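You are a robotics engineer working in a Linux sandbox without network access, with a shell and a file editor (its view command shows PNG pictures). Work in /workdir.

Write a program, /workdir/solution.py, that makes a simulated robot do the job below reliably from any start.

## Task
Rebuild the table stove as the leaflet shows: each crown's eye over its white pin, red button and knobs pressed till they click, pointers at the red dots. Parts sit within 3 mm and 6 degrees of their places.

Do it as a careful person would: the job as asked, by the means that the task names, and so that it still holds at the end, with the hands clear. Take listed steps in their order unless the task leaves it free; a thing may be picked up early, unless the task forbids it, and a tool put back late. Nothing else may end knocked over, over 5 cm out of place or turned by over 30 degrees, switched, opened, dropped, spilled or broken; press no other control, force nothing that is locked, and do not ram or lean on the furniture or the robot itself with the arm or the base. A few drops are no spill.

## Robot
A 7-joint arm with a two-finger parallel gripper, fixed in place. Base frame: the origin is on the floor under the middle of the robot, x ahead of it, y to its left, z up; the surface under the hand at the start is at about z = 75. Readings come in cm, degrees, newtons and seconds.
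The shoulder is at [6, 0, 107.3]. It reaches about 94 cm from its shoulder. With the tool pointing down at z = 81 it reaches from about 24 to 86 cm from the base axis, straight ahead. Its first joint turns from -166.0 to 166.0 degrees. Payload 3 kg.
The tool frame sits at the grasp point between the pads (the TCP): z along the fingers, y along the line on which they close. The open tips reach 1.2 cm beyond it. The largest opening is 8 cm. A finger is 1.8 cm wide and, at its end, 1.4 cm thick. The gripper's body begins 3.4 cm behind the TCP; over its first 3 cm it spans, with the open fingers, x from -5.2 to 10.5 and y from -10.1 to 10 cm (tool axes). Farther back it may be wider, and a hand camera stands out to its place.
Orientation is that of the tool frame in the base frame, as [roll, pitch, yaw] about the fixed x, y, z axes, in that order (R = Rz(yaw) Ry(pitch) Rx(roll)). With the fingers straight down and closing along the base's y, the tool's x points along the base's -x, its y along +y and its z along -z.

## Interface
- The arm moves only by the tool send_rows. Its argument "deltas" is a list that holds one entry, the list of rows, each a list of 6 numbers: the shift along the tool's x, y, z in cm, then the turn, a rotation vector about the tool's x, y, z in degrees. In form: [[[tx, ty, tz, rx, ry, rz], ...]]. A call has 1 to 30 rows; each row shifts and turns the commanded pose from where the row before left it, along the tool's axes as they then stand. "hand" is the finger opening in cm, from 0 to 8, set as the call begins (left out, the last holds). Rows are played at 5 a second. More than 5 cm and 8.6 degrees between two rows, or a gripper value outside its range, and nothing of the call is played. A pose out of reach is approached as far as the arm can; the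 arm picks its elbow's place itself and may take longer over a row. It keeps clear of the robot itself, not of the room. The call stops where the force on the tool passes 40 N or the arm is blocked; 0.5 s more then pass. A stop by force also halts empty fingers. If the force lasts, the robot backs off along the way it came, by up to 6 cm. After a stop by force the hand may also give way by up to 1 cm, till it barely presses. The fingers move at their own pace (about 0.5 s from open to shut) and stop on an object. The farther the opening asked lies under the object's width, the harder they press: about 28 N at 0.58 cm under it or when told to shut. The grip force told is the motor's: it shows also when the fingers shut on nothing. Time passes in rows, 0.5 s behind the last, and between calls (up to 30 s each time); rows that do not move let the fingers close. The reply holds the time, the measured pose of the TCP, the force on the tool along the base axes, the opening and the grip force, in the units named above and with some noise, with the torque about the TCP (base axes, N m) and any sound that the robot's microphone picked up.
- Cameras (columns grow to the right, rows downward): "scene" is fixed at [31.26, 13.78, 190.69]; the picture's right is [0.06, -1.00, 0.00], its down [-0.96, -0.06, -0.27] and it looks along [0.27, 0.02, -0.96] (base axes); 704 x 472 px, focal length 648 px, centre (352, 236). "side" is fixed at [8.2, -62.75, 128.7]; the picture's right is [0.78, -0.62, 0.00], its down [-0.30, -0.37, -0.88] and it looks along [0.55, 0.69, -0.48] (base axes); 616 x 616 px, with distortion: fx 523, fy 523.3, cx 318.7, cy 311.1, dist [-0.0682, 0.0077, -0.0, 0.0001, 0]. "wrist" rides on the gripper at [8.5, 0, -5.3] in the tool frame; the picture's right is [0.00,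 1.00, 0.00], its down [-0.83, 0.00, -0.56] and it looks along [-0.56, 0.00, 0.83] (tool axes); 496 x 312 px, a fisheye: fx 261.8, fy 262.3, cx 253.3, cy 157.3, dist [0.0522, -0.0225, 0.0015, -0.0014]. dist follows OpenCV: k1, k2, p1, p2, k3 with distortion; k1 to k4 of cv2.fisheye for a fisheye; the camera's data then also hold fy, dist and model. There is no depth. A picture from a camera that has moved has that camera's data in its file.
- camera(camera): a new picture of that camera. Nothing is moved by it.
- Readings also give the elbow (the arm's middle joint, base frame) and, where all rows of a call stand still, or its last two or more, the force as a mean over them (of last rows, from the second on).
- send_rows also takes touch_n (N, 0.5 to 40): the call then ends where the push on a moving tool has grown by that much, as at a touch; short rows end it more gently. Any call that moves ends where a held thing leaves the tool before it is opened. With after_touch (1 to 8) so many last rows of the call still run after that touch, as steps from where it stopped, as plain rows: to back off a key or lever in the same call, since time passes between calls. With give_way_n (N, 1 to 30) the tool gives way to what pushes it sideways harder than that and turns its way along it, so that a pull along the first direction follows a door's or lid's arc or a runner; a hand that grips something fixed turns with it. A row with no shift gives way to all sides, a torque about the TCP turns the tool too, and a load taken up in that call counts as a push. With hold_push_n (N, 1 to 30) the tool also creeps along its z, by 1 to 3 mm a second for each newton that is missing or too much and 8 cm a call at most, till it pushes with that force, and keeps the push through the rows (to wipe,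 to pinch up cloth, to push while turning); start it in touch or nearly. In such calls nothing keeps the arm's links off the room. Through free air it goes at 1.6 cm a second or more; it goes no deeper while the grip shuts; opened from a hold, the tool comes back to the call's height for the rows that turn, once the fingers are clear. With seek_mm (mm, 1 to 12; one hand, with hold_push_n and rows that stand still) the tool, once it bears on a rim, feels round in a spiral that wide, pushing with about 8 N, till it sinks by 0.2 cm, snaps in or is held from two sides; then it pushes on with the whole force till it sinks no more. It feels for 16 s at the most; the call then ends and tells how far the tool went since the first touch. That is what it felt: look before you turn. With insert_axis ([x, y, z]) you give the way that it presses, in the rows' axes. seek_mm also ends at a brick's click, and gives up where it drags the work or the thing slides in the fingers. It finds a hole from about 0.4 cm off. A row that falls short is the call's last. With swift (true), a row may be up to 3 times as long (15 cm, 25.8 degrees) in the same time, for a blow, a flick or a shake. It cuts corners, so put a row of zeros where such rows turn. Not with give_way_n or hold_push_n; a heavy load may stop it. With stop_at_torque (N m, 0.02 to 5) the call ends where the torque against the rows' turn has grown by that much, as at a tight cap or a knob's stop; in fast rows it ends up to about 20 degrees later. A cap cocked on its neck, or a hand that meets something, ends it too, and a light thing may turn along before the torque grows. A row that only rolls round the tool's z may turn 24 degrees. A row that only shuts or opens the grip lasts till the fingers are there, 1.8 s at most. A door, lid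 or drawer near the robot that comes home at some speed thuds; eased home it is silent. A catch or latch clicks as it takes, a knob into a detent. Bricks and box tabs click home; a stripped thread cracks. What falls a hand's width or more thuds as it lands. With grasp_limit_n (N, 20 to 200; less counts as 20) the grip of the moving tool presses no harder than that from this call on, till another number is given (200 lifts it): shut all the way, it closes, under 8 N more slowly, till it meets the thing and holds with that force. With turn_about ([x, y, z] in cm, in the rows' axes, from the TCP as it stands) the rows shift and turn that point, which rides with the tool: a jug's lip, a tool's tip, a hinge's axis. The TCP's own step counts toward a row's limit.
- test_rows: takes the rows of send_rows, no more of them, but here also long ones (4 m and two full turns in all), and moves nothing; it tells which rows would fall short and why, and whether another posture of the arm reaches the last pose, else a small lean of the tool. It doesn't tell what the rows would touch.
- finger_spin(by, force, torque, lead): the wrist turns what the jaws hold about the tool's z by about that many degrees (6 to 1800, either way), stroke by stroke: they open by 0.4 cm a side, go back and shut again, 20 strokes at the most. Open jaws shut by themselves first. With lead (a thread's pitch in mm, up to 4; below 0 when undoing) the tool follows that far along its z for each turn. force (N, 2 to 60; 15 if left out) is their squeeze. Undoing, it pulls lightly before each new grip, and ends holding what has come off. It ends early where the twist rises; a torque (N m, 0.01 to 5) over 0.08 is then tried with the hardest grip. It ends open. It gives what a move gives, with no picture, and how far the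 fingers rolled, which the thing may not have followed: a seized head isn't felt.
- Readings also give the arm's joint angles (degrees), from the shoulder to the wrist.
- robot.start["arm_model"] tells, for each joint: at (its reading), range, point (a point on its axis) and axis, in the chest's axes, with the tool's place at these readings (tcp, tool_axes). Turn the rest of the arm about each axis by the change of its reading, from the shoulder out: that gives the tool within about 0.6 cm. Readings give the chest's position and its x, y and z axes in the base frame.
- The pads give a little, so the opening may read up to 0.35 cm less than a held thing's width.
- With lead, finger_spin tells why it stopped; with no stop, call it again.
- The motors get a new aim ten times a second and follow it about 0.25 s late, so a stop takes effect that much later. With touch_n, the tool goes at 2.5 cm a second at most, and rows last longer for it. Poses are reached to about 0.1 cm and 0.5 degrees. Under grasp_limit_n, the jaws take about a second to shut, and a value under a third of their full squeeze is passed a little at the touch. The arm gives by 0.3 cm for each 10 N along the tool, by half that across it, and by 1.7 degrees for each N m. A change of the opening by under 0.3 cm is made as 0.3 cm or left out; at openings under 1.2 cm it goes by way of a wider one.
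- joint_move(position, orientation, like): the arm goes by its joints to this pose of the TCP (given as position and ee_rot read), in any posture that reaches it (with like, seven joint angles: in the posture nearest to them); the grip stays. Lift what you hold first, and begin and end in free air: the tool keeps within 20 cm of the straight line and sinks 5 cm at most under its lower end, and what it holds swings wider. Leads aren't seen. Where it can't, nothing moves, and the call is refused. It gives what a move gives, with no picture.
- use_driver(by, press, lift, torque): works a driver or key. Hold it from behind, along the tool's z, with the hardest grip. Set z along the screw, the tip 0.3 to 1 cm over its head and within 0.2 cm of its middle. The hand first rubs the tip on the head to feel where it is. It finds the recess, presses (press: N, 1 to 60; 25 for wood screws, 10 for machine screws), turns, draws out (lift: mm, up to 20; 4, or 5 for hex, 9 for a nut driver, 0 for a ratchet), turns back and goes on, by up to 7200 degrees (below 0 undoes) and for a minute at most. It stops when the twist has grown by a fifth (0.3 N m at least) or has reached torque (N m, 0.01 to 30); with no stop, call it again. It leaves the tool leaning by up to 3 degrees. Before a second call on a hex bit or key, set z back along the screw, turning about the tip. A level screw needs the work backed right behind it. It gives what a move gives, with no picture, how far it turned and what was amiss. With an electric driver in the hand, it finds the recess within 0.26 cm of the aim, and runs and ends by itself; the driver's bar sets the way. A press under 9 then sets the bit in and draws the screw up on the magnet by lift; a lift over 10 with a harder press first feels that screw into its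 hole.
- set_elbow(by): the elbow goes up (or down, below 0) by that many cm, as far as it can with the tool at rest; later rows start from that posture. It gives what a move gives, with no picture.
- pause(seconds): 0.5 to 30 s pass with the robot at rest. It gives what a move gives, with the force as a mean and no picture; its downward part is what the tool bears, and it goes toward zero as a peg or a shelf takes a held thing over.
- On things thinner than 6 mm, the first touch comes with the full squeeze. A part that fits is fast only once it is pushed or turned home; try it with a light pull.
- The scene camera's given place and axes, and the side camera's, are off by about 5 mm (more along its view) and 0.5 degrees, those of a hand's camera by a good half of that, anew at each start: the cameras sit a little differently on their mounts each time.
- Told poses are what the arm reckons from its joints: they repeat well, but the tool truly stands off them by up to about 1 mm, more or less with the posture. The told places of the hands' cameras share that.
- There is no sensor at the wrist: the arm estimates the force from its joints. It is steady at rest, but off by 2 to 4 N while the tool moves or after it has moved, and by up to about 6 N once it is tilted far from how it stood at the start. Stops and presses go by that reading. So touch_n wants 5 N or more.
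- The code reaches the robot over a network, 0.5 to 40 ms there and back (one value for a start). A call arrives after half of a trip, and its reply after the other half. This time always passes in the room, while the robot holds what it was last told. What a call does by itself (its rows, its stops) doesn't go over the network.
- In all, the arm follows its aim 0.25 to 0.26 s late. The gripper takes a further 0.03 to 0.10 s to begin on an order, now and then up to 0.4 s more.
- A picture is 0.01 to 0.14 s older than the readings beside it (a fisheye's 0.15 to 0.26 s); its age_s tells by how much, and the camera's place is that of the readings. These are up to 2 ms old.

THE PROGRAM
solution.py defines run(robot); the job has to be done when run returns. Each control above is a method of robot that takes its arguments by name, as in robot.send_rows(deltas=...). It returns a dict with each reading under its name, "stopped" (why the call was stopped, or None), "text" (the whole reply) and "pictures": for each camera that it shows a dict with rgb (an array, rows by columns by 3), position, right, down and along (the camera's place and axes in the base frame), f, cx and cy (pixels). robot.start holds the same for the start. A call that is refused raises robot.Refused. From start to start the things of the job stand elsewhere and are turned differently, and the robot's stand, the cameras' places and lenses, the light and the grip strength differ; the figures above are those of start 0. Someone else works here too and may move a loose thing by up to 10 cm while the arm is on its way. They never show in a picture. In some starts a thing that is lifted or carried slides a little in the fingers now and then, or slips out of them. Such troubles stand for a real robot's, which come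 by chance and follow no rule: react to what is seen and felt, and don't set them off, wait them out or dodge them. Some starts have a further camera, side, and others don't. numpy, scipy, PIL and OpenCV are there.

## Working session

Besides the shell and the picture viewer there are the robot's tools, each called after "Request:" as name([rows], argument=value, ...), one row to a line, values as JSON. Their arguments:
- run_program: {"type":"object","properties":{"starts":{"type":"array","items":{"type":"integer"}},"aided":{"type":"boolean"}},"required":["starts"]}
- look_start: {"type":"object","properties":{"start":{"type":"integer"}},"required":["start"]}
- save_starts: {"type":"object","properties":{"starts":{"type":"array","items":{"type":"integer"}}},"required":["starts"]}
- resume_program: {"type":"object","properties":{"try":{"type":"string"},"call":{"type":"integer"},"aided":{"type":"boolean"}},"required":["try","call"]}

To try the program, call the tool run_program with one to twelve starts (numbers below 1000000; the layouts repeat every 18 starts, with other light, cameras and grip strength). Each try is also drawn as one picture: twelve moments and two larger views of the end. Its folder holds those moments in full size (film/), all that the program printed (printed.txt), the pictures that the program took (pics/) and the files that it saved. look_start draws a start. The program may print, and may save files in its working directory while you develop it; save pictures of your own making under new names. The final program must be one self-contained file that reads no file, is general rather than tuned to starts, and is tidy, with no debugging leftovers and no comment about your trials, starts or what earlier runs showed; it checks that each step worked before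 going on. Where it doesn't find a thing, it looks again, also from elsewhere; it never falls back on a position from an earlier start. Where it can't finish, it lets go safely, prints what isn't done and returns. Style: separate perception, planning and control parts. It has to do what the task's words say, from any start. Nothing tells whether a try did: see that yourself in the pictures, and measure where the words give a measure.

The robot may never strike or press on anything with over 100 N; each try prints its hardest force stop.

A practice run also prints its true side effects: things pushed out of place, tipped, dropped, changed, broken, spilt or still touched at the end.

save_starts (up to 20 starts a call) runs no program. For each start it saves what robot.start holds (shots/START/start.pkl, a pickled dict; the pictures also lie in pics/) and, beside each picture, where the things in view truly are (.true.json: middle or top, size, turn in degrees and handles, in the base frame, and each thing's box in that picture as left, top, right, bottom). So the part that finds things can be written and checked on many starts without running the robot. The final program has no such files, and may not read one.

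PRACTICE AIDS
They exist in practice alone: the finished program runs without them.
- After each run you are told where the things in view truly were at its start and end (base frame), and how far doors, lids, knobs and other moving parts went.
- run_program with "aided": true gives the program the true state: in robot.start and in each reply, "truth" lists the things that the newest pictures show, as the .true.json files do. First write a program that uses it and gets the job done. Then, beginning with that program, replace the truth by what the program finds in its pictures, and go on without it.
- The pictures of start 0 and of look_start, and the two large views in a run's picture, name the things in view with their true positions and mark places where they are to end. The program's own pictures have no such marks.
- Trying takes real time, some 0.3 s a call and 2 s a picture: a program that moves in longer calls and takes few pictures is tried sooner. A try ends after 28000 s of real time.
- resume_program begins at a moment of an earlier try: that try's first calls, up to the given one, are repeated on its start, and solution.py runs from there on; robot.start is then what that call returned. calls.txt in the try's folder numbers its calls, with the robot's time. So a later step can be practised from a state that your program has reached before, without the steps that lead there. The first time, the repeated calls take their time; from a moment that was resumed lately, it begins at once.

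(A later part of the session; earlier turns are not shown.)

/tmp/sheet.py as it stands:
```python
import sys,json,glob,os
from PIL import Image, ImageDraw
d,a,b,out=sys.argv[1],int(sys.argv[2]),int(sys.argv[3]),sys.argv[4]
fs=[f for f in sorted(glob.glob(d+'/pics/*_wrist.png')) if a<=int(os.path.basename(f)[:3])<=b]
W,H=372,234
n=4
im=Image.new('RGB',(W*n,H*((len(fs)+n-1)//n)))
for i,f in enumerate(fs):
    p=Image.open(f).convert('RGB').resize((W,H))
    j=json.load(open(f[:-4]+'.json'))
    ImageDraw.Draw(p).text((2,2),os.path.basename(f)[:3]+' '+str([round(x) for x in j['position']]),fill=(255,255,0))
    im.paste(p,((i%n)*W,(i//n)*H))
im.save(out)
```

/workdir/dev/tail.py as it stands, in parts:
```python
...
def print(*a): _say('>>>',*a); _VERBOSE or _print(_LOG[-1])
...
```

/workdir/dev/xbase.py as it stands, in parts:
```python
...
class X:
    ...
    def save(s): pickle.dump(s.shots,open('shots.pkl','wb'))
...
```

Request:
run_program(starts=[231,240,241,242,243,244,245,246,247,248,249,250])

```text
start 231: the program ran to its end; ended at 1350 s after 850 calls; force stops 0; side effects: none; picture: runs/077_start231/film.png
truly, at the start (base frame, cm): cream table stove middle [62.7, 21.0, 80.0], turned -90.0 degrees; steel drip ring middle [56.5, 56.0, 76.9], turned -90.0 degrees; large brass crown middle [77.4, 44.4, 77.2], turned -115.0 degrees; large black burner lid middle [68.2, 44.6, 76.9], turned -90.0 degrees; round pan support middle [73.5, 56.2, 78.5], turned -100.0 degrees; steel drip ring middle [48.5, -18.9, 76.6], turned -17.0 degrees; small brass crown middle [77.4, -2.3, 77.2], turned -65.0 degrees; small black burner lid middle [68.2, -2.6, 76.9], turned -90.0 degrees; round pan support middle [77.9, -22.6, 78.0],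 turned -68.0 degrees; black stove knob middle [60.5, 44.6, 77.4], turned -60.0 degrees; black stove knob middle [61.5, -9.2, 77.4], turned 6.0 degrees; red spark button middle [53.5, -4.9, 77.1], turned -132.0 degrees
truly, at the end (base frame, cm): cream table stove middle [62.7, 21.0, 80.0], turned -90.0 degrees; steel drip ring middle [65.1, 29.7, 82.4], turned -164.0 degrees; large brass crown middle [65.6, 29.8, 83.2], turned -91.0 degrees; large black burner lid middle [65.1, 29.8, 84.3], turned -59.0 degrees; round pan support middle [65.1, 29.9, 84.0], turned 0.0 degrees; steel drip ring middle [65.2, 12.2, 82.4], turned 21.0 degrees; small brass crown middle [65.7, 12.3, 83.2], turned -90.0 degrees; small black burner lid middle [65.1, 12.3, 84.3], turned 126.0 degrees; round pan support middle [65.1, 12.2, 84.0], turned -90.0 degrees; black stove knob middle [53.4, 29.8, 83.0], turned -90.0 degrees; black stove knob middle [53.4, 12.2, 83.0], turned -90.0 degrees; red spark button middle [53.4, 21.0, 82.6], turned -172.0 degrees
The large lid: the large lid slipped out of the fingers.
The large lid: it is no longer where it was.
The right pan support: the fingers did not close on the cloth.
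The stove is rebuilt.

start 240: the program ran to its end; ended at 792 s after 530 calls; force stops 0; side effects: none; picture: runs/077_start240/film.png
truly, at the start (base frame, cm): cream table stove middle [57.5, 10.8, 80.0], turned 92.0 degrees; steel drip ring middle [56.5, 46.0, 76.9], turned -90.0 degrees; large brass crown middle [77.4, 34.4, 77.2], turned -115.0 degrees; large black burner lid middle [68.2, 34.6, 76.9], turned -90.0 degrees; round pan support middle [73.5, 46.2, 78.5], turned -100.0 degrees; steel drip ring middle [54.1, -29.1, 76.9], turned -57.0 degrees; small brass crown middle [78.5, -15.2, 77.2], turned -2.0 degrees; small black burner lid middle [68.2, -12.6, 76.9], turned -90.0 degrees; round pan support middle [74.5, -28.9, 78.0], turned 169.0 degrees; black stove knob middle [60.5, 34.6, 77.4], turned -60.0 degrees; black stove knob middle [60.6, -14.9, 77.4], turned -31.0 degrees; red spark button middle [44.0, -15.3, 75.9], turned 120.0 degrees
truly, at the end (base frame, cm): cream table stove middle [57.5, 10.8, 80.0], turned 92.0 degrees; steel drip ring middle [54.8, 19.4, 82.4], turned -178.0 degrees; large brass crown middle [54.8, 1.9, 83.2], turned 92.0 degrees; large black burner lid middle [55.4, 1.9, 84.3], turned -112.0 degrees; round pan support middle [54.8, 19.5, 84.0], turned 2.0 degrees; steel drip ring middle [55.5, 1.8, 82.4], turned -1.0 degrees; small brass crown middle [54.3, 19.5, 83.2], turned 92.0 degrees; small black burner lid middle [54.8, 19.5, 84.3], turned 16.0 degrees; round pan support middle [55.4, 1.9, 84.0], turned 2.0 degrees; black stove knob middle [66.5, 19.9, 83.0], turned 91.0 degrees; black stove knob middle [67.1, 2.3, 83.0], turned 91.0 degrees; red spark button middle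 [66.8, 11.1, 82.6], turned -11.0 degrees
The large crown: the large crown slipped out of the fingers.
The stove is rebuilt.

start 241: the program ran to its end; ended at 1128 s after 733 calls; force stops 0; side effects: none; picture: runs/077_start241/film.png
truly, at the start (base frame, cm): cream table stove middle [55.6, 9.8, 79.5], turned -93.0 degrees; steel drip ring middle [56.5, 46.0, 76.9], turned -90.0 degrees; large brass crown middle [77.4, 34.4, 77.2], turned -115.0 degrees; large black burner lid middle [68.2, 34.6, 76.9], turned -90.0 degrees; round pan support middle [79.6, 50.6, 78.0], turned -122.0 degrees; steel drip ring middle [56.9, -25.7, 76.9], turned 89.0 degrees; small brass crown middle [77.4, -12.4, 77.2], turned -65.0 degrees; small black burner lid middle [68.2, -12.6, 76.9], turned -90.0 degrees; round pan support middle [75.3, -28.6, 78.0], turned -81.0 degrees; black stove knob middle [60.5, 34.6, 77.4], turned -60.0 degrees; black stove knob middle [49.7, -12.6, 77.4], turned 176.0 degrees; red spark button middle [47.5, -20.3, 75.9], turned 180.0 degrees; grey stove board middle [65.7, 11.0, 75.6], turned -90.0 degrees
truly, at the end (base frame, cm): cream table stove middle [55.5, 9.8, 79.5], turned -93.0 degrees; steel drip ring middle [58.1, 18.4, 82.1], turned 172.0 degrees; large brass crown middle [58.7, 18.5, 83.0], turned -93.0 degrees; large black burner lid middle [58.1, 18.5, 84.0], turned -111.0 degrees; round pan support middle [58.1, 18.6, 83.7], turned 177.0 degrees; steel drip ring middle [57.4, 0.8, 82.1], turned -166.0 degrees; small brass crown middle [57.8, 0.9, 83.0], turned -93.0 degrees; small black burner lid middle [57.2, 0.9, 84.0], turned -12.0 degrees; round pan support middle [57.2, 0.9, 83.7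], turned 88.0 degrees; black stove knob middle [46.5, 19.0, 81.9], turned -92.0 degrees; black stove knob middle [45.7, 1.4, 81.9], turned -92.0 degrees; red spark button middle [46.1, 10.2, 81.5], turned -169.0 degrees
Looking again: the stove is not to be seen.
The stove is rebuilt.

start 242: the program ran to its end; ended at 906 s after 584 calls; force stops 0; side effects: none; picture: runs/077_start242/film.png
truly, at the start (base frame, cm): cream table stove middle [67.7, 16.0, 80.0], turned -90.0 degrees; steel drip ring middle [61.5, 51.0, 76.9], turned -90.0 degrees; large brass crown middle [82.4, 39.4, 77.2], turned -115.0 degrees; large black burner lid middle [73.2, 39.6, 76.9], turned -90.0 degrees; round pan support middle [78.5, 51.2, 78.5], turned -100.0 degrees; steel drip ring middle [61.5, -19.0, 76.9], turned -90.0 degrees; small brass crown middle [81.2, -12.1, 77.2], turned -117.0 degrees; small black burner lid middle [73.2, -7.6, 76.9], turned -90.0 degrees; round pan support middle [81.2, -28.0, 78.0], turned -71.0 degrees; black stove knob middle [65.5, 39.6, 77.4], turned -60.0 degrees; black stove knob middle [65.5, -7.6, 77.4], turned -120.0 degrees; red spark button middle [53.0, -17.9, 75.9], turned -24.0 degrees
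truly, at the end (base frame, cm): cream table stove middle [67.7, 16.1, 80.0], turned -90.0 degrees; steel drip ring middle [70.0, 24.8, 82.4], turned -162.0 degrees; large brass crown middle [70.7, 24.8, 83.2], turned -88.0 degrees; large black burner lid middle [70.1, 24.9, 84.3], turned 135.0 degrees; round pan support middle [70.1, 24.9, 84.0], turned 0.0 degrees; steel drip ring middle [70.1, 7.2, 82.4], turned -75.0 degrees; small brass crown middle [70.7, 7.3, 83.2], turned -91.0 degrees; small black burner lid middle [70.2, 7.2, 84.3], turned -9.0 degrees; round pan support middle [70.2, 7.2, 84.0], turned 90.0 degrees; black stove knob middle [58.4, 24.9, 83.0], turned -90.0 degrees; black stove knob middle [58.4, 7.3, 83.0], turned -91.0 degrees; red spark button middle [58.4, 16.1, 82.6], turned -21.0 degrees
The right drip ring: it is no longer where it was.
The left pan support: the left pan support slipped out of the fingers.
The left knob: it can't be seated as it is held.
The stove is rebuilt.

start 243: the program ran to its end; ended at 663 s after 460 calls; force stops 0; side effects: none; picture: runs/077_start243/film.png
truly, at the start (base frame, cm): cream table stove middle [62.7, 21.0, 80.0], turned -90.0 degrees; steel drip ring middle [56.5, 56.0, 76.9], turned -90.0 degrees; large brass crown middle [77.4, 44.4, 77.2], turned -115.0 degrees; large black burner lid middle [68.2, 44.6, 76.9], turned -90.0 degrees; round pan support middle [73.5, 56.2, 78.5], turned -100.0 degrees; steel drip ring middle [49.7, -15.5, 76.9], turned 30.0 degrees; small brass crown middle [77.4, -2.3, 77.2], turned -65.0 degrees; small black burner lid middle [68.2, -2.6, 76.9], turned -90.0 degrees; round pan support middle [70.9, -15.9, 78.5], turned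 102.0 degrees; black stove knob middle [60.5, 44.6, 77.4], turned -60.0 degrees; black stove knob middle [60.5, -2.6, 77.4], turned -120.0 degrees; red spark button middle [55.1, -4.6, 77.1], turned 43.0 degrees; grey stove board middle [65.7, 21.0, 75.6], turned -90.0 degrees
truly, at the end (base frame, cm): cream table stove middle [62.7, 21.0, 80.0], turned -90.0 degrees; steel drip ring middle [65.2, 29.9, 82.4], turned -171.0 degrees; large brass crown middle [65.6, 29.8, 83.2], turned -91.0 degrees; large black burner lid middle [65.1, 29.8, 84.3], turned -70.0 degrees; round pan support middle [65.0, 29.9, 84.0], turned 0.0 degrees; steel drip ring middle [65.0, 12.2, 82.4], turned 58.0 degrees; small brass crown middle [65.6, 12.2, 83.2], turned -90.0 degrees; small black burner lid middle [65.1, 12.2, 84.3], turned 155.0 degrees; round pan support middle [65.1, 12.3, 84.0], turned 0.0 degrees; black stove knob middle [53.4, 29.8, 83.0], turned -90.0 degrees; black stove knob middle [53.4, 12.2, 83.0], turned -90.0 degrees; red spark button middle [53.4, 21.0, 82.6], turned 102.0 degrees
The stove is rebuilt.

start 244: the program ran to its end; ended at 713 s after 476 calls; force stops 0; side effects: none; picture: runs/077_start244/film.png
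truly, at the start (base frame, cm): cream table stove middle [67.7, 16.0, 80.0], turned -90.0 degrees; steel drip ring middle [61.5, 51.0, 76.9], turned -90.0 degrees; large brass crown middle [82.4, 39.4, 77.2], turned -115.0 degrees; large black burner lid middle [73.2, 39.6, 76.9], turned -90.0 degrees; round pan support middle [78.5, 51.2, 78.5], turned -100.0 degrees; steel drip ring middle [53.2, -19.0, 76.8], turned 95.0 degrees; small brass crown middle [83.6, -11.0, 77.2], turned 63.0 degrees; small black burner lid middle [75.7, -9.8, 76.9], turned 15.0 degrees; round pan support middle [77.0, -27.5, 78.0], turned 101.0 degrees; black stove knob middle [65.5, 39.6, 77.4], turned -60.0 degrees; black stove knob middle [64.4, -12.0, 77.4], turned -47.0 degrees; red spark button middle [48.8, -8.1, 75.9], turned 102.0 degrees
truly, at the end (base frame, cm): cream table stove middle [67.7, 16.0, 80.0], turned -90.0 degrees; steel drip ring middle [70.0, 24.9, 82.4], turned -168.0 degrees; large brass crown middle [70.6, 24.8, 83.2], turned -90.0 degrees; large black burner lid middle [70.1, 24.7, 84.3], turned -164.0 degrees; round pan support middle [70.1, 24.9, 84.0], turned 0.0 degrees; steel drip ring middle [70.1, 7.2, 82.4], turned 38.0 degrees; small brass crown middle [70.7, 7.2, 83.2], turned -90.0 degrees; small black burner lid middle [70.2, 7.1, 84.3], turned 77.0 degrees; round pan support middle [70.1, 7.3, 84.0], turned -90.0 degrees; black stove knob middle [58.4, 24.8, 83.0], turned -90.0 degrees; black stove knob middle [58.4, 7.2, 83.0], turned -90.0 degrees; red spark button middle [58.4, 16.0, 82.6], turned 107.0 degrees
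The stove is rebuilt.

start 245: the program ran to its end; ended at 811 s after 536 calls; force stops 0; side effects: none; picture: runs/077_start245/film.png
truly, at the start (base frame, cm): cream table stove middle [41.7, 47.8, 79.5], turned -122.0 degrees; steel drip ring middle [14.5, 72.5, 76.9], turned -45.0 degrees; large brass crown middle [37.5, 79.0, 77.2], turned -70.0 degrees; large black burner lid middle [30.8, 72.7, 76.9], turned -45.0 degrees; round pan support middle [26.4, 84.6, 78.5], turned -55.0 degrees; steel drip ring middle [67.0, 15.8, 76.9], turned 166.0 degrees; small brass crown middle [70.5, 46.0, 77.2], turned -20.0 degrees; small black burner lid middle [64.2, 39.3, 76.9], turned -45.0 degrees; round pan support middle [84.6, 31.1, 78.0], turned 31.0 degrees; black stove knob middle [24.7, 61.9, 77.4], turned -140.0 degrees; black stove knob middle [53.6, 28.3, 77.4], turned 36.0 degrees; red spark button middle [53.0, 20.7, 75.9], turned 82.0 degrees; grey stove board middle [45.8, 54.2, 75.6], turned -45.0 degrees
truly, at the end (base frame, cm): cream table stove middle [40.0, 47.7, 79.4], turned -127.0 degrees; steel drip ring middle [47.1, 53.1, 82.2], turned 82.0 degrees; large brass crown middle [47.6, 52.7, 83.0], turned -127.0 degrees; large black burner lid middle [47.2, 53.0, 84.1], turned -8.0 degrees; round pan support middle [47.0, 53.1, 83.8], turned 53.0 degrees; steel drip ring middle [36.3, 39.1, 81.5], turned -139.0 degrees; small brass crown middle [36.8, 38.7, 82.3], turned -126.0 degrees; small black burner lid middle [36.4, 39.0, 83.4], turned -150.0 degrees; round pan support middle [36.3, 39.1, 83.1], turned -37.0 degrees; black stove knob middle [37.8, 60.2, 82.7], turned -128.0 degrees; black stove knob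 middle [27.2, 46.2, 82.0], turned -127.0 degrees; red spark button middle [32.5, 53.2, 82.0], turned -161.0 degrees
The large crown: the large crown slipped out of the fingers.
The right pan support: the stove is not where it was seen.
The stove is rebuilt.

start 246: the program ran to its end; ended at 656 s after 466 calls; force stops 0; side effects: none; picture: runs/077_start246/film.png
truly, at the start (base frame, cm): cream table stove middle [62.7, 21.0, 80.0], turned -90.0 degrees; steel drip ring middle [56.5, 56.0, 76.9], turned -90.0 degrees; large brass crown middle [77.4, 44.4, 77.2], turned -115.0 degrees; large black burner lid middle [68.2, 44.6, 76.9], turned -90.0 degrees; round pan support middle [73.5, 56.2, 78.5], turned -100.0 degrees; steel drip ring middle [48.9, -16.9, 76.9], turned 178.0 degrees; small brass crown middle [77.4, -2.3, 77.2], turned -65.0 degrees; small black burner lid middle [66.3, -1.3, 76.9], turned -87.0 degrees; round pan support middle [71.5, -21.3, 78.0], turned 96.0 degrees; black stove knob middle [60.5, 44.6, 77.4], turned -60.0 degrees; black stove knob middle [60.5, -2.6, 77.4], turned -120.0 degrees; red spark button middle [43.7, -6.1, 75.9], turned 2.0 degrees
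truly, at the end (base frame, cm): cream table stove middle [62.7, 21.0, 80.0], turned -90.0 degrees; steel drip ring middle [65.0, 29.7, 82.4], turned -172.0 degrees; large brass crown middle [65.6, 29.8, 83.2], turned -90.0 degrees; large black burner lid middle [65.1, 29.8, 84.3], turned -2.0 degrees; round pan support middle [65.1, 29.8, 84.0], turned 0.0 degrees; steel drip ring middle [65.2, 12.1, 82.4], turned 149.0 degrees; small brass crown middle [65.7, 12.2, 83.2], turned -89.0 degrees; small black burner lid middle [65.2, 12.1, 84.3], turned -37.0 degrees; round pan support middle [65.1, 12.1, 84.0], turned 0.0 degrees; black stove knob middle [53.4, 29.8, 83.0], turned -90.0 degrees; black stove knob middle [53.4, 12.2, 83.0], turned -91.0 degrees; red spark button middle [53.4, 21.0, 82.6], turned 6.0 degrees
The stove is rebuilt.

start 247: the program ran to its end; ended at 684 s after 475 calls; force stops 0; side effects: none; picture: runs/077_start247/film.png
truly, at the start (base frame, cm): cream table stove middle [62.7, 21.0, 80.0], turned -90.0 degrees; steel drip ring middle [56.5, 56.0, 76.9], turned -90.0 degrees; large brass crown middle [77.4, 44.4, 77.2], turned -115.0 degrees; large black burner lid middle [68.2, 44.6, 76.9], turned -90.0 degrees; round pan support middle [73.5, 56.2, 78.5], turned -100.0 degrees; steel drip ring middle [49.3, -15.8, 76.9], turned 135.0 degrees; small brass crown middle [77.4, -2.3, 77.2], turned -65.0 degrees; small black burner lid middle [68.2, -2.6, 76.9], turned -90.0 degrees; round pan support middle [73.5, -14.2, 78.5], turned -80.0 degrees; black stove knob middle [60.5, 44.6, 77.4], turned -60.0 degrees; black stove knob middle [60.9, -10.5, 77.4], turned 104.0 degrees; red spark button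 middle [46.4, -4.1, 75.9], turned 68.0 degrees
truly, at the end (base frame, cm): cream table stove middle [62.7, 21.0, 80.0], turned -90.0 degrees; steel drip ring middle [65.0, 29.8, 82.4], turned -156.0 degrees; large brass crown middle [65.7, 29.8, 83.2], turned -91.0 degrees; large black burner lid middle [65.1, 29.8, 84.3], turned -78.0 degrees; round pan support middle [65.1, 29.9, 84.0], turned 0.0 degrees; steel drip ring middle [65.2, 12.1, 82.4], turned -149.0 degrees; small brass crown middle [65.7, 12.2, 83.2], turned -88.0 degrees; small black burner lid middle [65.3, 12.2, 84.3], turned 0.0 degrees; round pan support middle [65.1, 12.2, 84.0], turned -180.0 degrees; black stove knob middle [53.4, 29.8, 83.0], turned -90.0 degrees; black stove knob middle [53.4, 12.2, 83.0], turned -90.0 degrees; red spark button middle [53.4, 21.0, 82.6], turned 50.0 degrees
The stove is rebuilt.

start 248: the program ran to its end; ended at 687 s after 456 calls; force stops 0; side effects: none; picture: runs/077_start248/film.png
truly, at the start (base frame, cm): cream table stove middle [55.4, 9.5, 79.4], turned -159.0 degrees; steel drip ring middle [56.5, 46.0, 76.9], turned -90.0 degrees; large brass crown middle [77.4, 34.4, 77.2], turned -115.0 degrees; large black burner lid middle [68.2, 34.6, 76.9], turned -90.0 degrees; round pan support middle [73.5, 46.2, 78.5], turned -100.0 degrees; steel drip ring middle [52.2, -28.4, 76.9], turned -135.0 degrees; small brass crown middle [82.3, -15.0, 77.2], turned -57.0 degrees; small black burner lid middle [68.2, -12.6, 76.9], turned -90.0 degrees; round pan support middle [74.2, -31.0, 78.0], turned 106.0 degrees; black stove knob middle [60.5, 34.6, 77.4], turned -60.0 degrees; black stove knob middle [60.5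, -12.6, 77.4], turned -120.0 degrees; red spark button middle [53.3, -15.2, 77.1], turned 10.0 degrees; grey stove board middle [65.7, 11.0, 75.6], turned -90.0 degrees
truly, at the end (base frame, cm): cream table stove middle [55.4, 9.5, 79.4], turned -159.0 degrees; steel drip ring middle [64.4, 10.4, 82.2], turned 130.0 degrees; large brass crown middle [64.6, 9.8, 83.0], turned -159.0 degrees; large black burner lid middle [64.2, 10.3, 84.1], turned -70.0 degrees; round pan support middle [64.4, 10.3, 83.8], turned 21.0 degrees; steel drip ring middle [48.0, 4.0, 81.5], turned -80.0 degrees; small brass crown middle [48.1, 3.6, 82.3], turned -159.0 degrees; small black burner lid middle [47.9, 4.1, 83.4], turned -140.0 degrees; round pan support middle [48.0, 4.1, 83.1], turned -159.0 degrees; black stove knob middle [60.2, 21.3, 82.7], turned -159.0 degrees; black stove knob middle [43.8, 15.0, 82.0], turned -158.0 degrees; red spark button middle [52.0, 18.2, 82.0], turned 51.0 degrees
The stove is rebuilt.

start 249: the program ran to its end; ended at 1176 s after 747 calls; force stops 0; side effects: none; picture: runs/077_start249/film.png
truly, at the start (base frame, cm): cream table stove middle [62.7, 21.0, 80.0], turned -90.0 degrees; steel drip ring middle [56.5, 56.0, 76.9], turned -90.0 degrees; large brass crown middle [77.4, 44.4, 77.2], turned -115.0 degrees; large black burner lid middle [68.2, 44.6, 76.9], turned -90.0 degrees; round pan support middle [73.5, 56.2, 78.5], turned -100.0 degrees; steel drip ring middle [48.5, -18.9, 76.6], turned -17.0 degrees; small brass crown middle [77.4, -2.4, 77.2], turned -65.0 degrees; small black burner lid middle [68.2, -2.6, 76.9], turned -90.0 degrees; round pan support middle [77.8, -22.6, 78.0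], turned -68.0 degrees; black stove knob middle [60.5, 44.6, 77.4], turned -60.0 degrees; black stove knob middle [61.5, -9.2, 77.4], turned 6.0 degrees; red spark button middle [53.5, -4.9, 77.1], turned -132.0 degrees
truly, at the end (base frame, cm): cream table stove middle [62.7, 21.0, 80.0], turned -90.0 degrees; steel drip ring middle [65.1, 29.9, 82.4], turned -161.0 degrees; large brass crown middle [65.7, 29.8, 83.2], turned -90.0 degrees; large black burner lid middle [65.1, 29.8, 84.3], turned -172.0 degrees; round pan support middle [65.1, 29.8, 84.0], turned 0.0 degrees; steel drip ring middle [65.1, 12.3, 82.4], turned -31.0 degrees; small brass crown middle [65.6, 12.2, 83.2], turned -90.0 degrees; small black burner lid middle [65.0, 12.2, 84.3], turned 174.0 degrees; round pan support middle [65.1, 12.2, 84.0], turned -90.0 degrees; black stove knob middle [53.4, 29.8, 83.0], turned -90.0 degrees; black stove knob middle [53.4, 12.2, 83.0], turned -90.0 degrees; red spark button middle [53.4, 21.0, 82.6], turned -74.0 degrees
The stove is rebuilt.

start 250: the program ran to its end; ended at 646 s after 449 calls; force stops 0; side effects: none; picture: runs/077_start250/film.png
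truly, at the start (base frame, cm): cream table stove middle [56.3, 15.7, 79.4], turned -15.0 degrees; steel drip ring middle [56.5, 51.0, 76.9], turned -90.0 degrees; large brass crown middle [77.4, 39.4, 77.2], turned -115.0 degrees; large black burner lid middle [68.2, 39.6, 76.9], turned -90.0 degrees; round pan support middle [73.5, 51.2, 78.5], turned -100.0 degrees; steel drip ring middle [49.8, -19.7, 76.9], turned 60.0 degrees; small brass crown middle [78.0, -10.0, 77.2], turned 22.0 degrees; small black burner lid middle [68.2, -7.6, 76.9], turned -90.0 degrees; round pan support middle [73.8, -23.6, 78.5], turned 18.0 degrees; black stove knob middle [59.6, 37.5, 77.4], turned 110.0 degrees; black stove knob middle [57.3, -8.2, 77.4], turned -100.0 degrees; red spark button middle [53.2, -7.6, 77.1], turned -90.0 degrees; grey stove board middle [65.7, 16.0, 75.6], turned -90.0 degrees
truly, at the end (base frame, cm): cream table stove middle [56.3, 15.7, 79.4], turned -15.0 degrees; steel drip ring middle [48.3, 20.4, 81.5], turned 145.0 degrees; large brass crown middle [48.4, 20.9, 82.3], turned -15.0 degrees; large black burner lid middle [48.2, 20.4, 83.4], turned -173.0 degrees; round pan support middle [48.2, 20.4, 83.1], turned 75.0 degrees; steel drip ring middle [65.4, 15.7, 82.2], turned -118.0 degrees; small brass crown middle [65.4, 16.3, 83.0], turned -15.0 degrees; small black burner lid middle [65.1, 15.7, 84.1], turned -74.0 degrees; round pan support middle [65.2, 15.8, 83.8], turned -15.0 degrees; black stove knob middle [45.2, 9.1, 82.0], turned -15.0 degrees; black stove knob middle [62.2, 4.5, 82.7], turned -15.0 degrees; red spark button middle [53.7, 6.8, 82.0], turned -135.0 degrees
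The stove is rebuilt.
```

```bash
cd /workdir; cat > /tmp/chk.py <<'E'
import numpy as np
D={
231:((62.7,21.0,-90),[(65.1,29.7),(65.2,12.2)],[(65.6,29.8,-91),(65.7,12.3,-90)],[(65.1,29.8),(65.1,12.3)],[(65.1,29.9,0),(65.1,12.2,-90)],[(53.4,29.8,-90),(53.4,12.2,-90)],(53.4,21.0)),
240:((57.5,10.8,92),[(55.5,1.8),(54.8,19.4)],[(54.8,1.9,92),(54.3,19.5,92)],[(55.4,1.9),(54.8,19.5)],[(55.4,1.9,2),(54.8,19.5,2)],[(67.1,2.3,91),(66.5,19.9,91)],(66.8,11.1)),
241:((55.5,9.8,-93),[(58.1,18.4),(57.4,0.8)],[(58.7,18.5,-93),(57.8,0.9,-93)],[(58.1,18.5),(57.2,0.9)],[(58.1,18.6,177),(57.2,0.9,88)],[(46.5,19.0,-92),(45.7,1.4,-92)],(46.1,10.2)),
242:((67.7,16.1,-90),[(70.0,24.8),(70.1,7.2)],[(70.7,24.8,-88),(70.7,7.3,-91)],[(70.1,24.9),(70.2,7.2)],[(70.1,24.9,0),(70.2,7.2,90)],[(58.4,24.9,-90),(58.4,7.3,-91)],(58.4,16.1)),
243:((62.7,21.0,-90),[(65.2,29.9),(65.0,12.2)],[(65.6,29.8,-91),(65.6,12.2,-90)],[(65.1,29.8),(65.1,12.2)],[(65.0,29.9,0),(65.1,12.3,0)],[(53.4,29.8,-90),(53.4,12.2,-90)],(53.4,21.0)),
244:((67.7,16.0,-90),[(70.0,24.9),(70.1,7.2)],[(70.6,24.8,-90),(70.7,7.2,-90)],[(70.1,24.7),(70.2,7.1)],[(70.1,24.9,0),(70.1,7.3,-90)],[(58.4,24.8,-90),(58.4,7.2,-90)],(58.4,16.0)),
245:((40.0,47.7,-127),[(47.1,53.1),(36.3,39.1)],[(47.6,52.7,-127),(36.8,38.7,-126)],[(47.2,53.0),(36.4,39.0)],[(47.0,53.1,53),(36.3,39.1,-37)],[(37.8,60.2,-128),(27.2,46.2,-127)],(32.5,53.2)),
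246:((62.7,21.0,-90),[(65.0,29.7),(65.2,12.1)],[(65.6,29.8,-90),(65.7,12.2,-89)],[(65.1,29.8),(65.2,12.1)],[(65.1,29.8,0),(65.1,12.1,0)],[(53.4,29.8,-90),(53.4,12.2,-91)],(53.4,21.0)),
247:((62.7,21.0,-90),[(65.0,29.8),(65.2,12.1)],[(65.7,29.8,-91),(65.7,12.2,-88)],[(65.1,29.8),(65.3,12.2)],[(65.1,29.9,0),(65.1,12.2,-180)],[(53.4,29.8,-90),(53.4,12.2,-90)],(53.4,21.0)),
248:((55.4,9.5,-159),[(64.4,10.4),(48.0,4.0)],[(64.6,9.8,-159),(48.1,3.6,-159)],[(64.2,10.3),(47.9,4.1)],[(64.4,10.3,21),(48.0,4.1,-159)],[(60.2,21.3,-159),(43.8,15.0,-158)],(52.0,18.2)),
249:((62.7,21.0,-90),[(65.1,29.9),(65.1,12.3)],[(65.7,29.8,-90),(65.6,12.2,-90)],[(65.1,29.8),(65.0,12.2)],[(65.1,29.8,0),(65.1,12.2,-90)],[(53.4,29.8,-90),(53.4,12.2,-90)],(53.4,21.0)),
250:((56.3,15.7,-15),[(48.3,20.4),(65.4,15.7)],[(48.4,20.9,-15),(65.4,16.3,-15)],[(48.2,20.4),(65.1,15.7)],[(48.2,20.4,75),(65.2,15.8,-15)],[(45.2,9.1,-15),(62.2,4.5,-15)],(53.7,6.8))}
for s,(st,ri,cr,li,su,kn,bu) in D.items():
    a=np.radians(st[2]); R=np.array([[np.cos(a),np.sin(a)],[-np.sin(a),np.cos(a)]])
    P=[*ri,*cr,*li,*su,*kn,bu]
    loc=np.array([R@(np.array(p[:2])-st[:2]) for p in P])
    want=np.array([(-8.8,3.3),(8.8,3.3),(-8.8,3.87),(8.8,3.87)]+[(-8.8,3.3),(8.8,3.3)]*2+[(-8.8,-8.4),(8.8,-8.4),(0,-8.4)])
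    # the pressed-on knobs and button give the stove top's frame
    A,B=want[8:],loc[8:]; d=B[1]-B[0]; t=np.arctan2(d[1],d[0]); Q=np.array([[np.cos(t),np.sin(t)],[-np.sin(t),np.cos(t)]])
    e=np.linalg.norm((loc-B.mean(0))@Q.T+A.mean(0)-want,axis=1)
    ang=[abs((p[2]-st[2]+180)%360-180) for p in (*cr,*kn)]+[abs((p[2]-st[2]+45)%90-45) for p in su]
    print(s,'max off %.1f mm'%(10*e.max()),'part',e.argmax(),'max turn',max(ang))
E
python3 /tmp/chk.py; python3 - <<'E'
from PIL import Image
ims=[Image.open(f'/workdir/runs/077_start{s}/film.png') for s in (231,241,249)]
out=Image.new('RGB',(1280,1200))
import glob
for i,s in enumerate((231,241,249)):
    fs=sorted(glob.glob(f'/workdir/runs/077_start{s}/film/*.png'))
    for j,f in enumerate((fs[0],fs[-1])):
        out.paste(Image.open(f).convert('RGB').resize((596,400)),(j*640,i*400))
out.save('/tmp/cloths.png')
E
```

```text
231 max off 1.0 mm part 3 max turn 1
240 max off 1.4 mm part 0 max turn 1
241 max off 1.9 mm part 5 max turn 1
242 max off 1.4 mm part 5 max turn 2
243 max off 1.4 mm part 0 max turn 1
244 max off 1.4 mm part 5 max turn 0
245 max off 2.2 mm part 1 max turn 1
246 max off 1.4 mm part 1 max turn 1
247 max off 2.0 mm part 5 max turn 2
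248 max off 2.3 mm part 4 max turn 1
249 max off 1.0 mm part 1 max turn 0
250 max off 1.8 mm part 5 max turn 0
```

View /tmp/cloths.png

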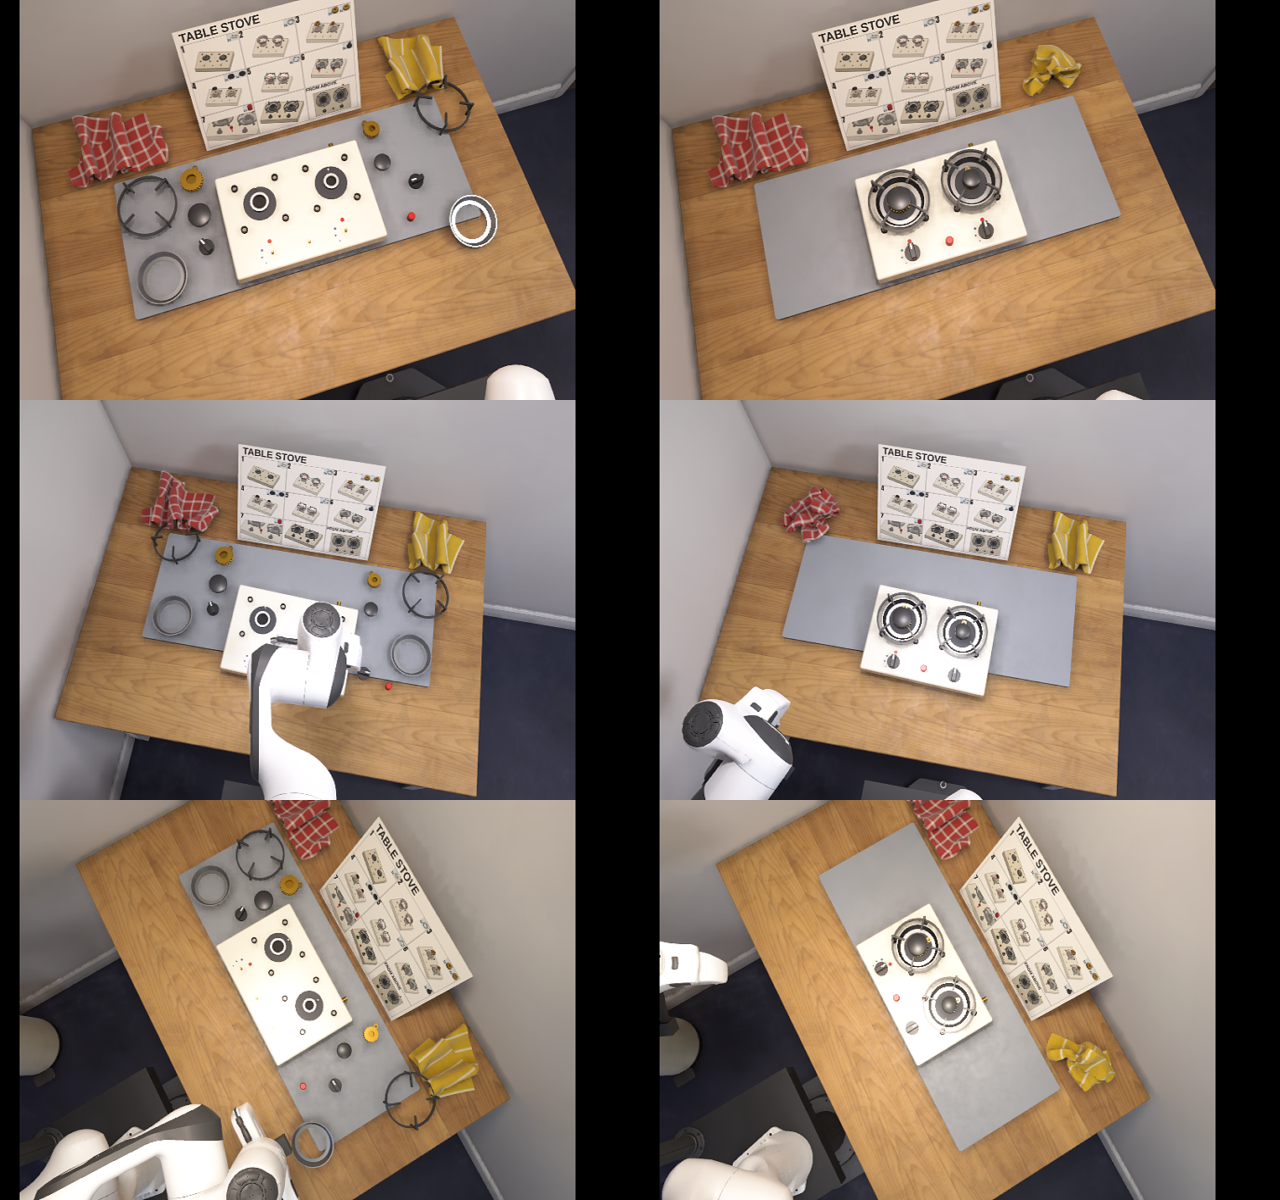

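View /workdir/runs/077_start245/film.png

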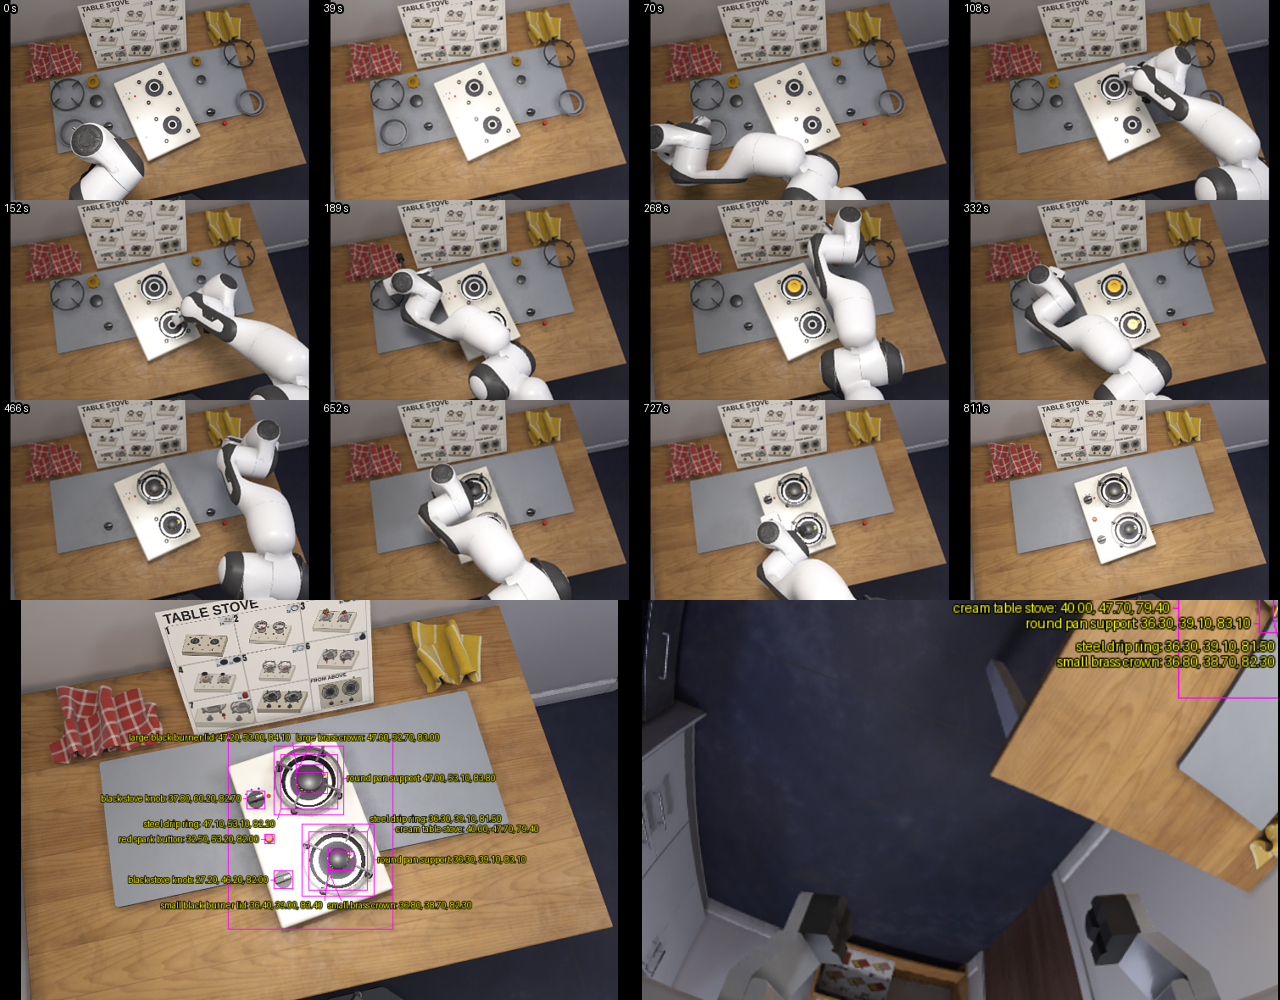

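```bash
cd /workdir; awk '$2>460 && $2<660' runs/077_start245/calls.txt | awk '{printf "%s:%s:%s  ", $1,$2,substr($4,1,4)} END {print ""}'; ls runs/077_start245/pics | grep png | tr '\n' ' '; python3 /tmp/sheet.py runs/077_start245 335 425 /tmp/s245.png
```

```text
297:461.2:send  298:462.3:send  299:462.3:came  300:465.7:send  301:466.8:send  302:466.8:came  303:468.8:send  304:469.9:send  305:470.0:came  306:473.4:send  307:476.9:send  308:478.5:send  309:479.6:send  310:479.6:came  311:480.5:send  312:481.2:send  313:483.5:send  314:485.1:send  315:487.4:send  316:488.6:send  317:488.6:came  318:491.5:send  319:496.7:send  320:497.6:send  321:498.7:send  322:498.8:came  323:505.7:send  324:506.4:send  325:507.5:send  326:507.6:came  327:510.6:send  328:511.3:send  329:512.5:send  330:512.5:came  331:515.5:send  332:516.7:send  333:523.4:send  334:524.3:send  335:525.9:send  336:527.0:send  337:531.0:send  338:532.5:send  339:534.1:send  340:535.4:send  341:536.7:send  342:538.5:send  343:539.3:send  344:541.7:send  345:542.8:send  346:542.9:came  347:544.0:send  348:546.5:join  349:549.3:send  350:550.4:send  351:550.4:came  352:555.1:send  353:556.2:send  354:556.3:came  355:559.2:send  356:561.1:send  357:561.1:came  358:563.7:send  359:564.9:send  360:564.9:came  361:570.4:send  362:575.2:send  363:576.9:send  364:578.0:send  365:578.1:came  366:578.9:send  367:579.6:send  368:582.2:send  369:583.7:send  370:586.0:send  371:587.2:send  372:587.2:came  373:590.1:send  374:594.7:send  375:595.4:send  376:596.6:send  377:596.6:came  378:600.0:send  379:600.8:send  380:601.9:send  381:601.9:came  382:604.6:send  383:605.3:send  384:606.5:send  385:609.4:send  386:610.9:send  387:612.5:send  388:614.2:send  389:615.3:send  390:615.4:came  391:618.3:send  392:619.2:send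  393:620.4:send  394:620.4:came  395:621.2:send  396:624.1:send  397:625.0:send  398:626.2:send  399:626.2:came  400:629.1:send  401:629.9:send  402:631.4:send  403:633.2:send  404:634.3:send  405:634.3:came  406:635.1:send  407:635.8:send  408:638.4:send  409:639.9:send  410:642.3:send  411:643.4:send  412:643.4:came  413:644.7:send  414:646.6:send  415:647.4:send  416:648.5:send  417:648.5:came  418:649.9:send  419:650.6:send  420:651.8:send  421:651.8:came  422:653.0:send  423:654.1:send  424:658.8:send  425:659.7:send  
000_scene.png 000_side.png 000_wrist.png 005_wrist.png 009_wrist.png 012_wrist.png 016_wrist.png 020_wrist.png 024_wrist.png 027_scene.png 031_wrist.png 035_wrist.png 041_wrist.png 050_wrist.png 057_wrist.png 062_wrist.png 072_wrist.png 077_wrist.png 080_wrist.png 087_wrist.png 094_wrist.png 100_wrist.png 104_wrist.png 114_wrist.png 118_wrist.png 122_wrist.png 128_wrist.png 136_wrist.png 144_wrist.png 148_wrist.png 151_wrist.png 155_wrist.png 158_wrist.png 163_wrist.png 171_wrist.png 176_wrist.png 179_wrist.png 189_wrist.png 192_wrist.png 196_wrist.png 201_wrist.png 208_wrist.png 211_wrist.png 215_wrist.png 225_wrist.png 228_wrist.png 232_wrist.png 237_wrist.png 245_wrist.png 249_wrist.png 253_wrist.png 264_wrist.png 267_wrist.png 270_wrist.png 276_wrist.png 283_wrist.png 286_wrist.png 291_wrist.png 300_wrist.png 303_wrist.png 306_wrist.png 312_wrist.png 319_wrist.png 326_wrist.png 330_wrist.png 339_wrist.png 343_wrist.png 346_wrist.png 351_wrist.png 358_wrist.png 364_wrist.png 368_wrist.png 372_wrist.png 389_wrist.png 394_wrist.png 398_wrist.png 401_wrist.png 404_wrist.png 409_wrist.png 417_wrist.png 422_wrist.png 426_wrist.png 435_wrist.png 440_wrist.png 445_wrist.png 451_wrist.png 458_wrist.png 463_wrist.png 468_wrist.png 483_wrist.png 487_wrist.png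 492_wrist.png 499_wrist.png 505_wrist.png 509_wrist.png 513_wrist.png 529_wrist.png 534_wrist.png 539_wrist.png 545_wrist.png 551_wrist.png 557_wrist.png 561_wrist.png 575_wrist.png 579_wrist.png 582_wrist.png 585_wrist.png 
```

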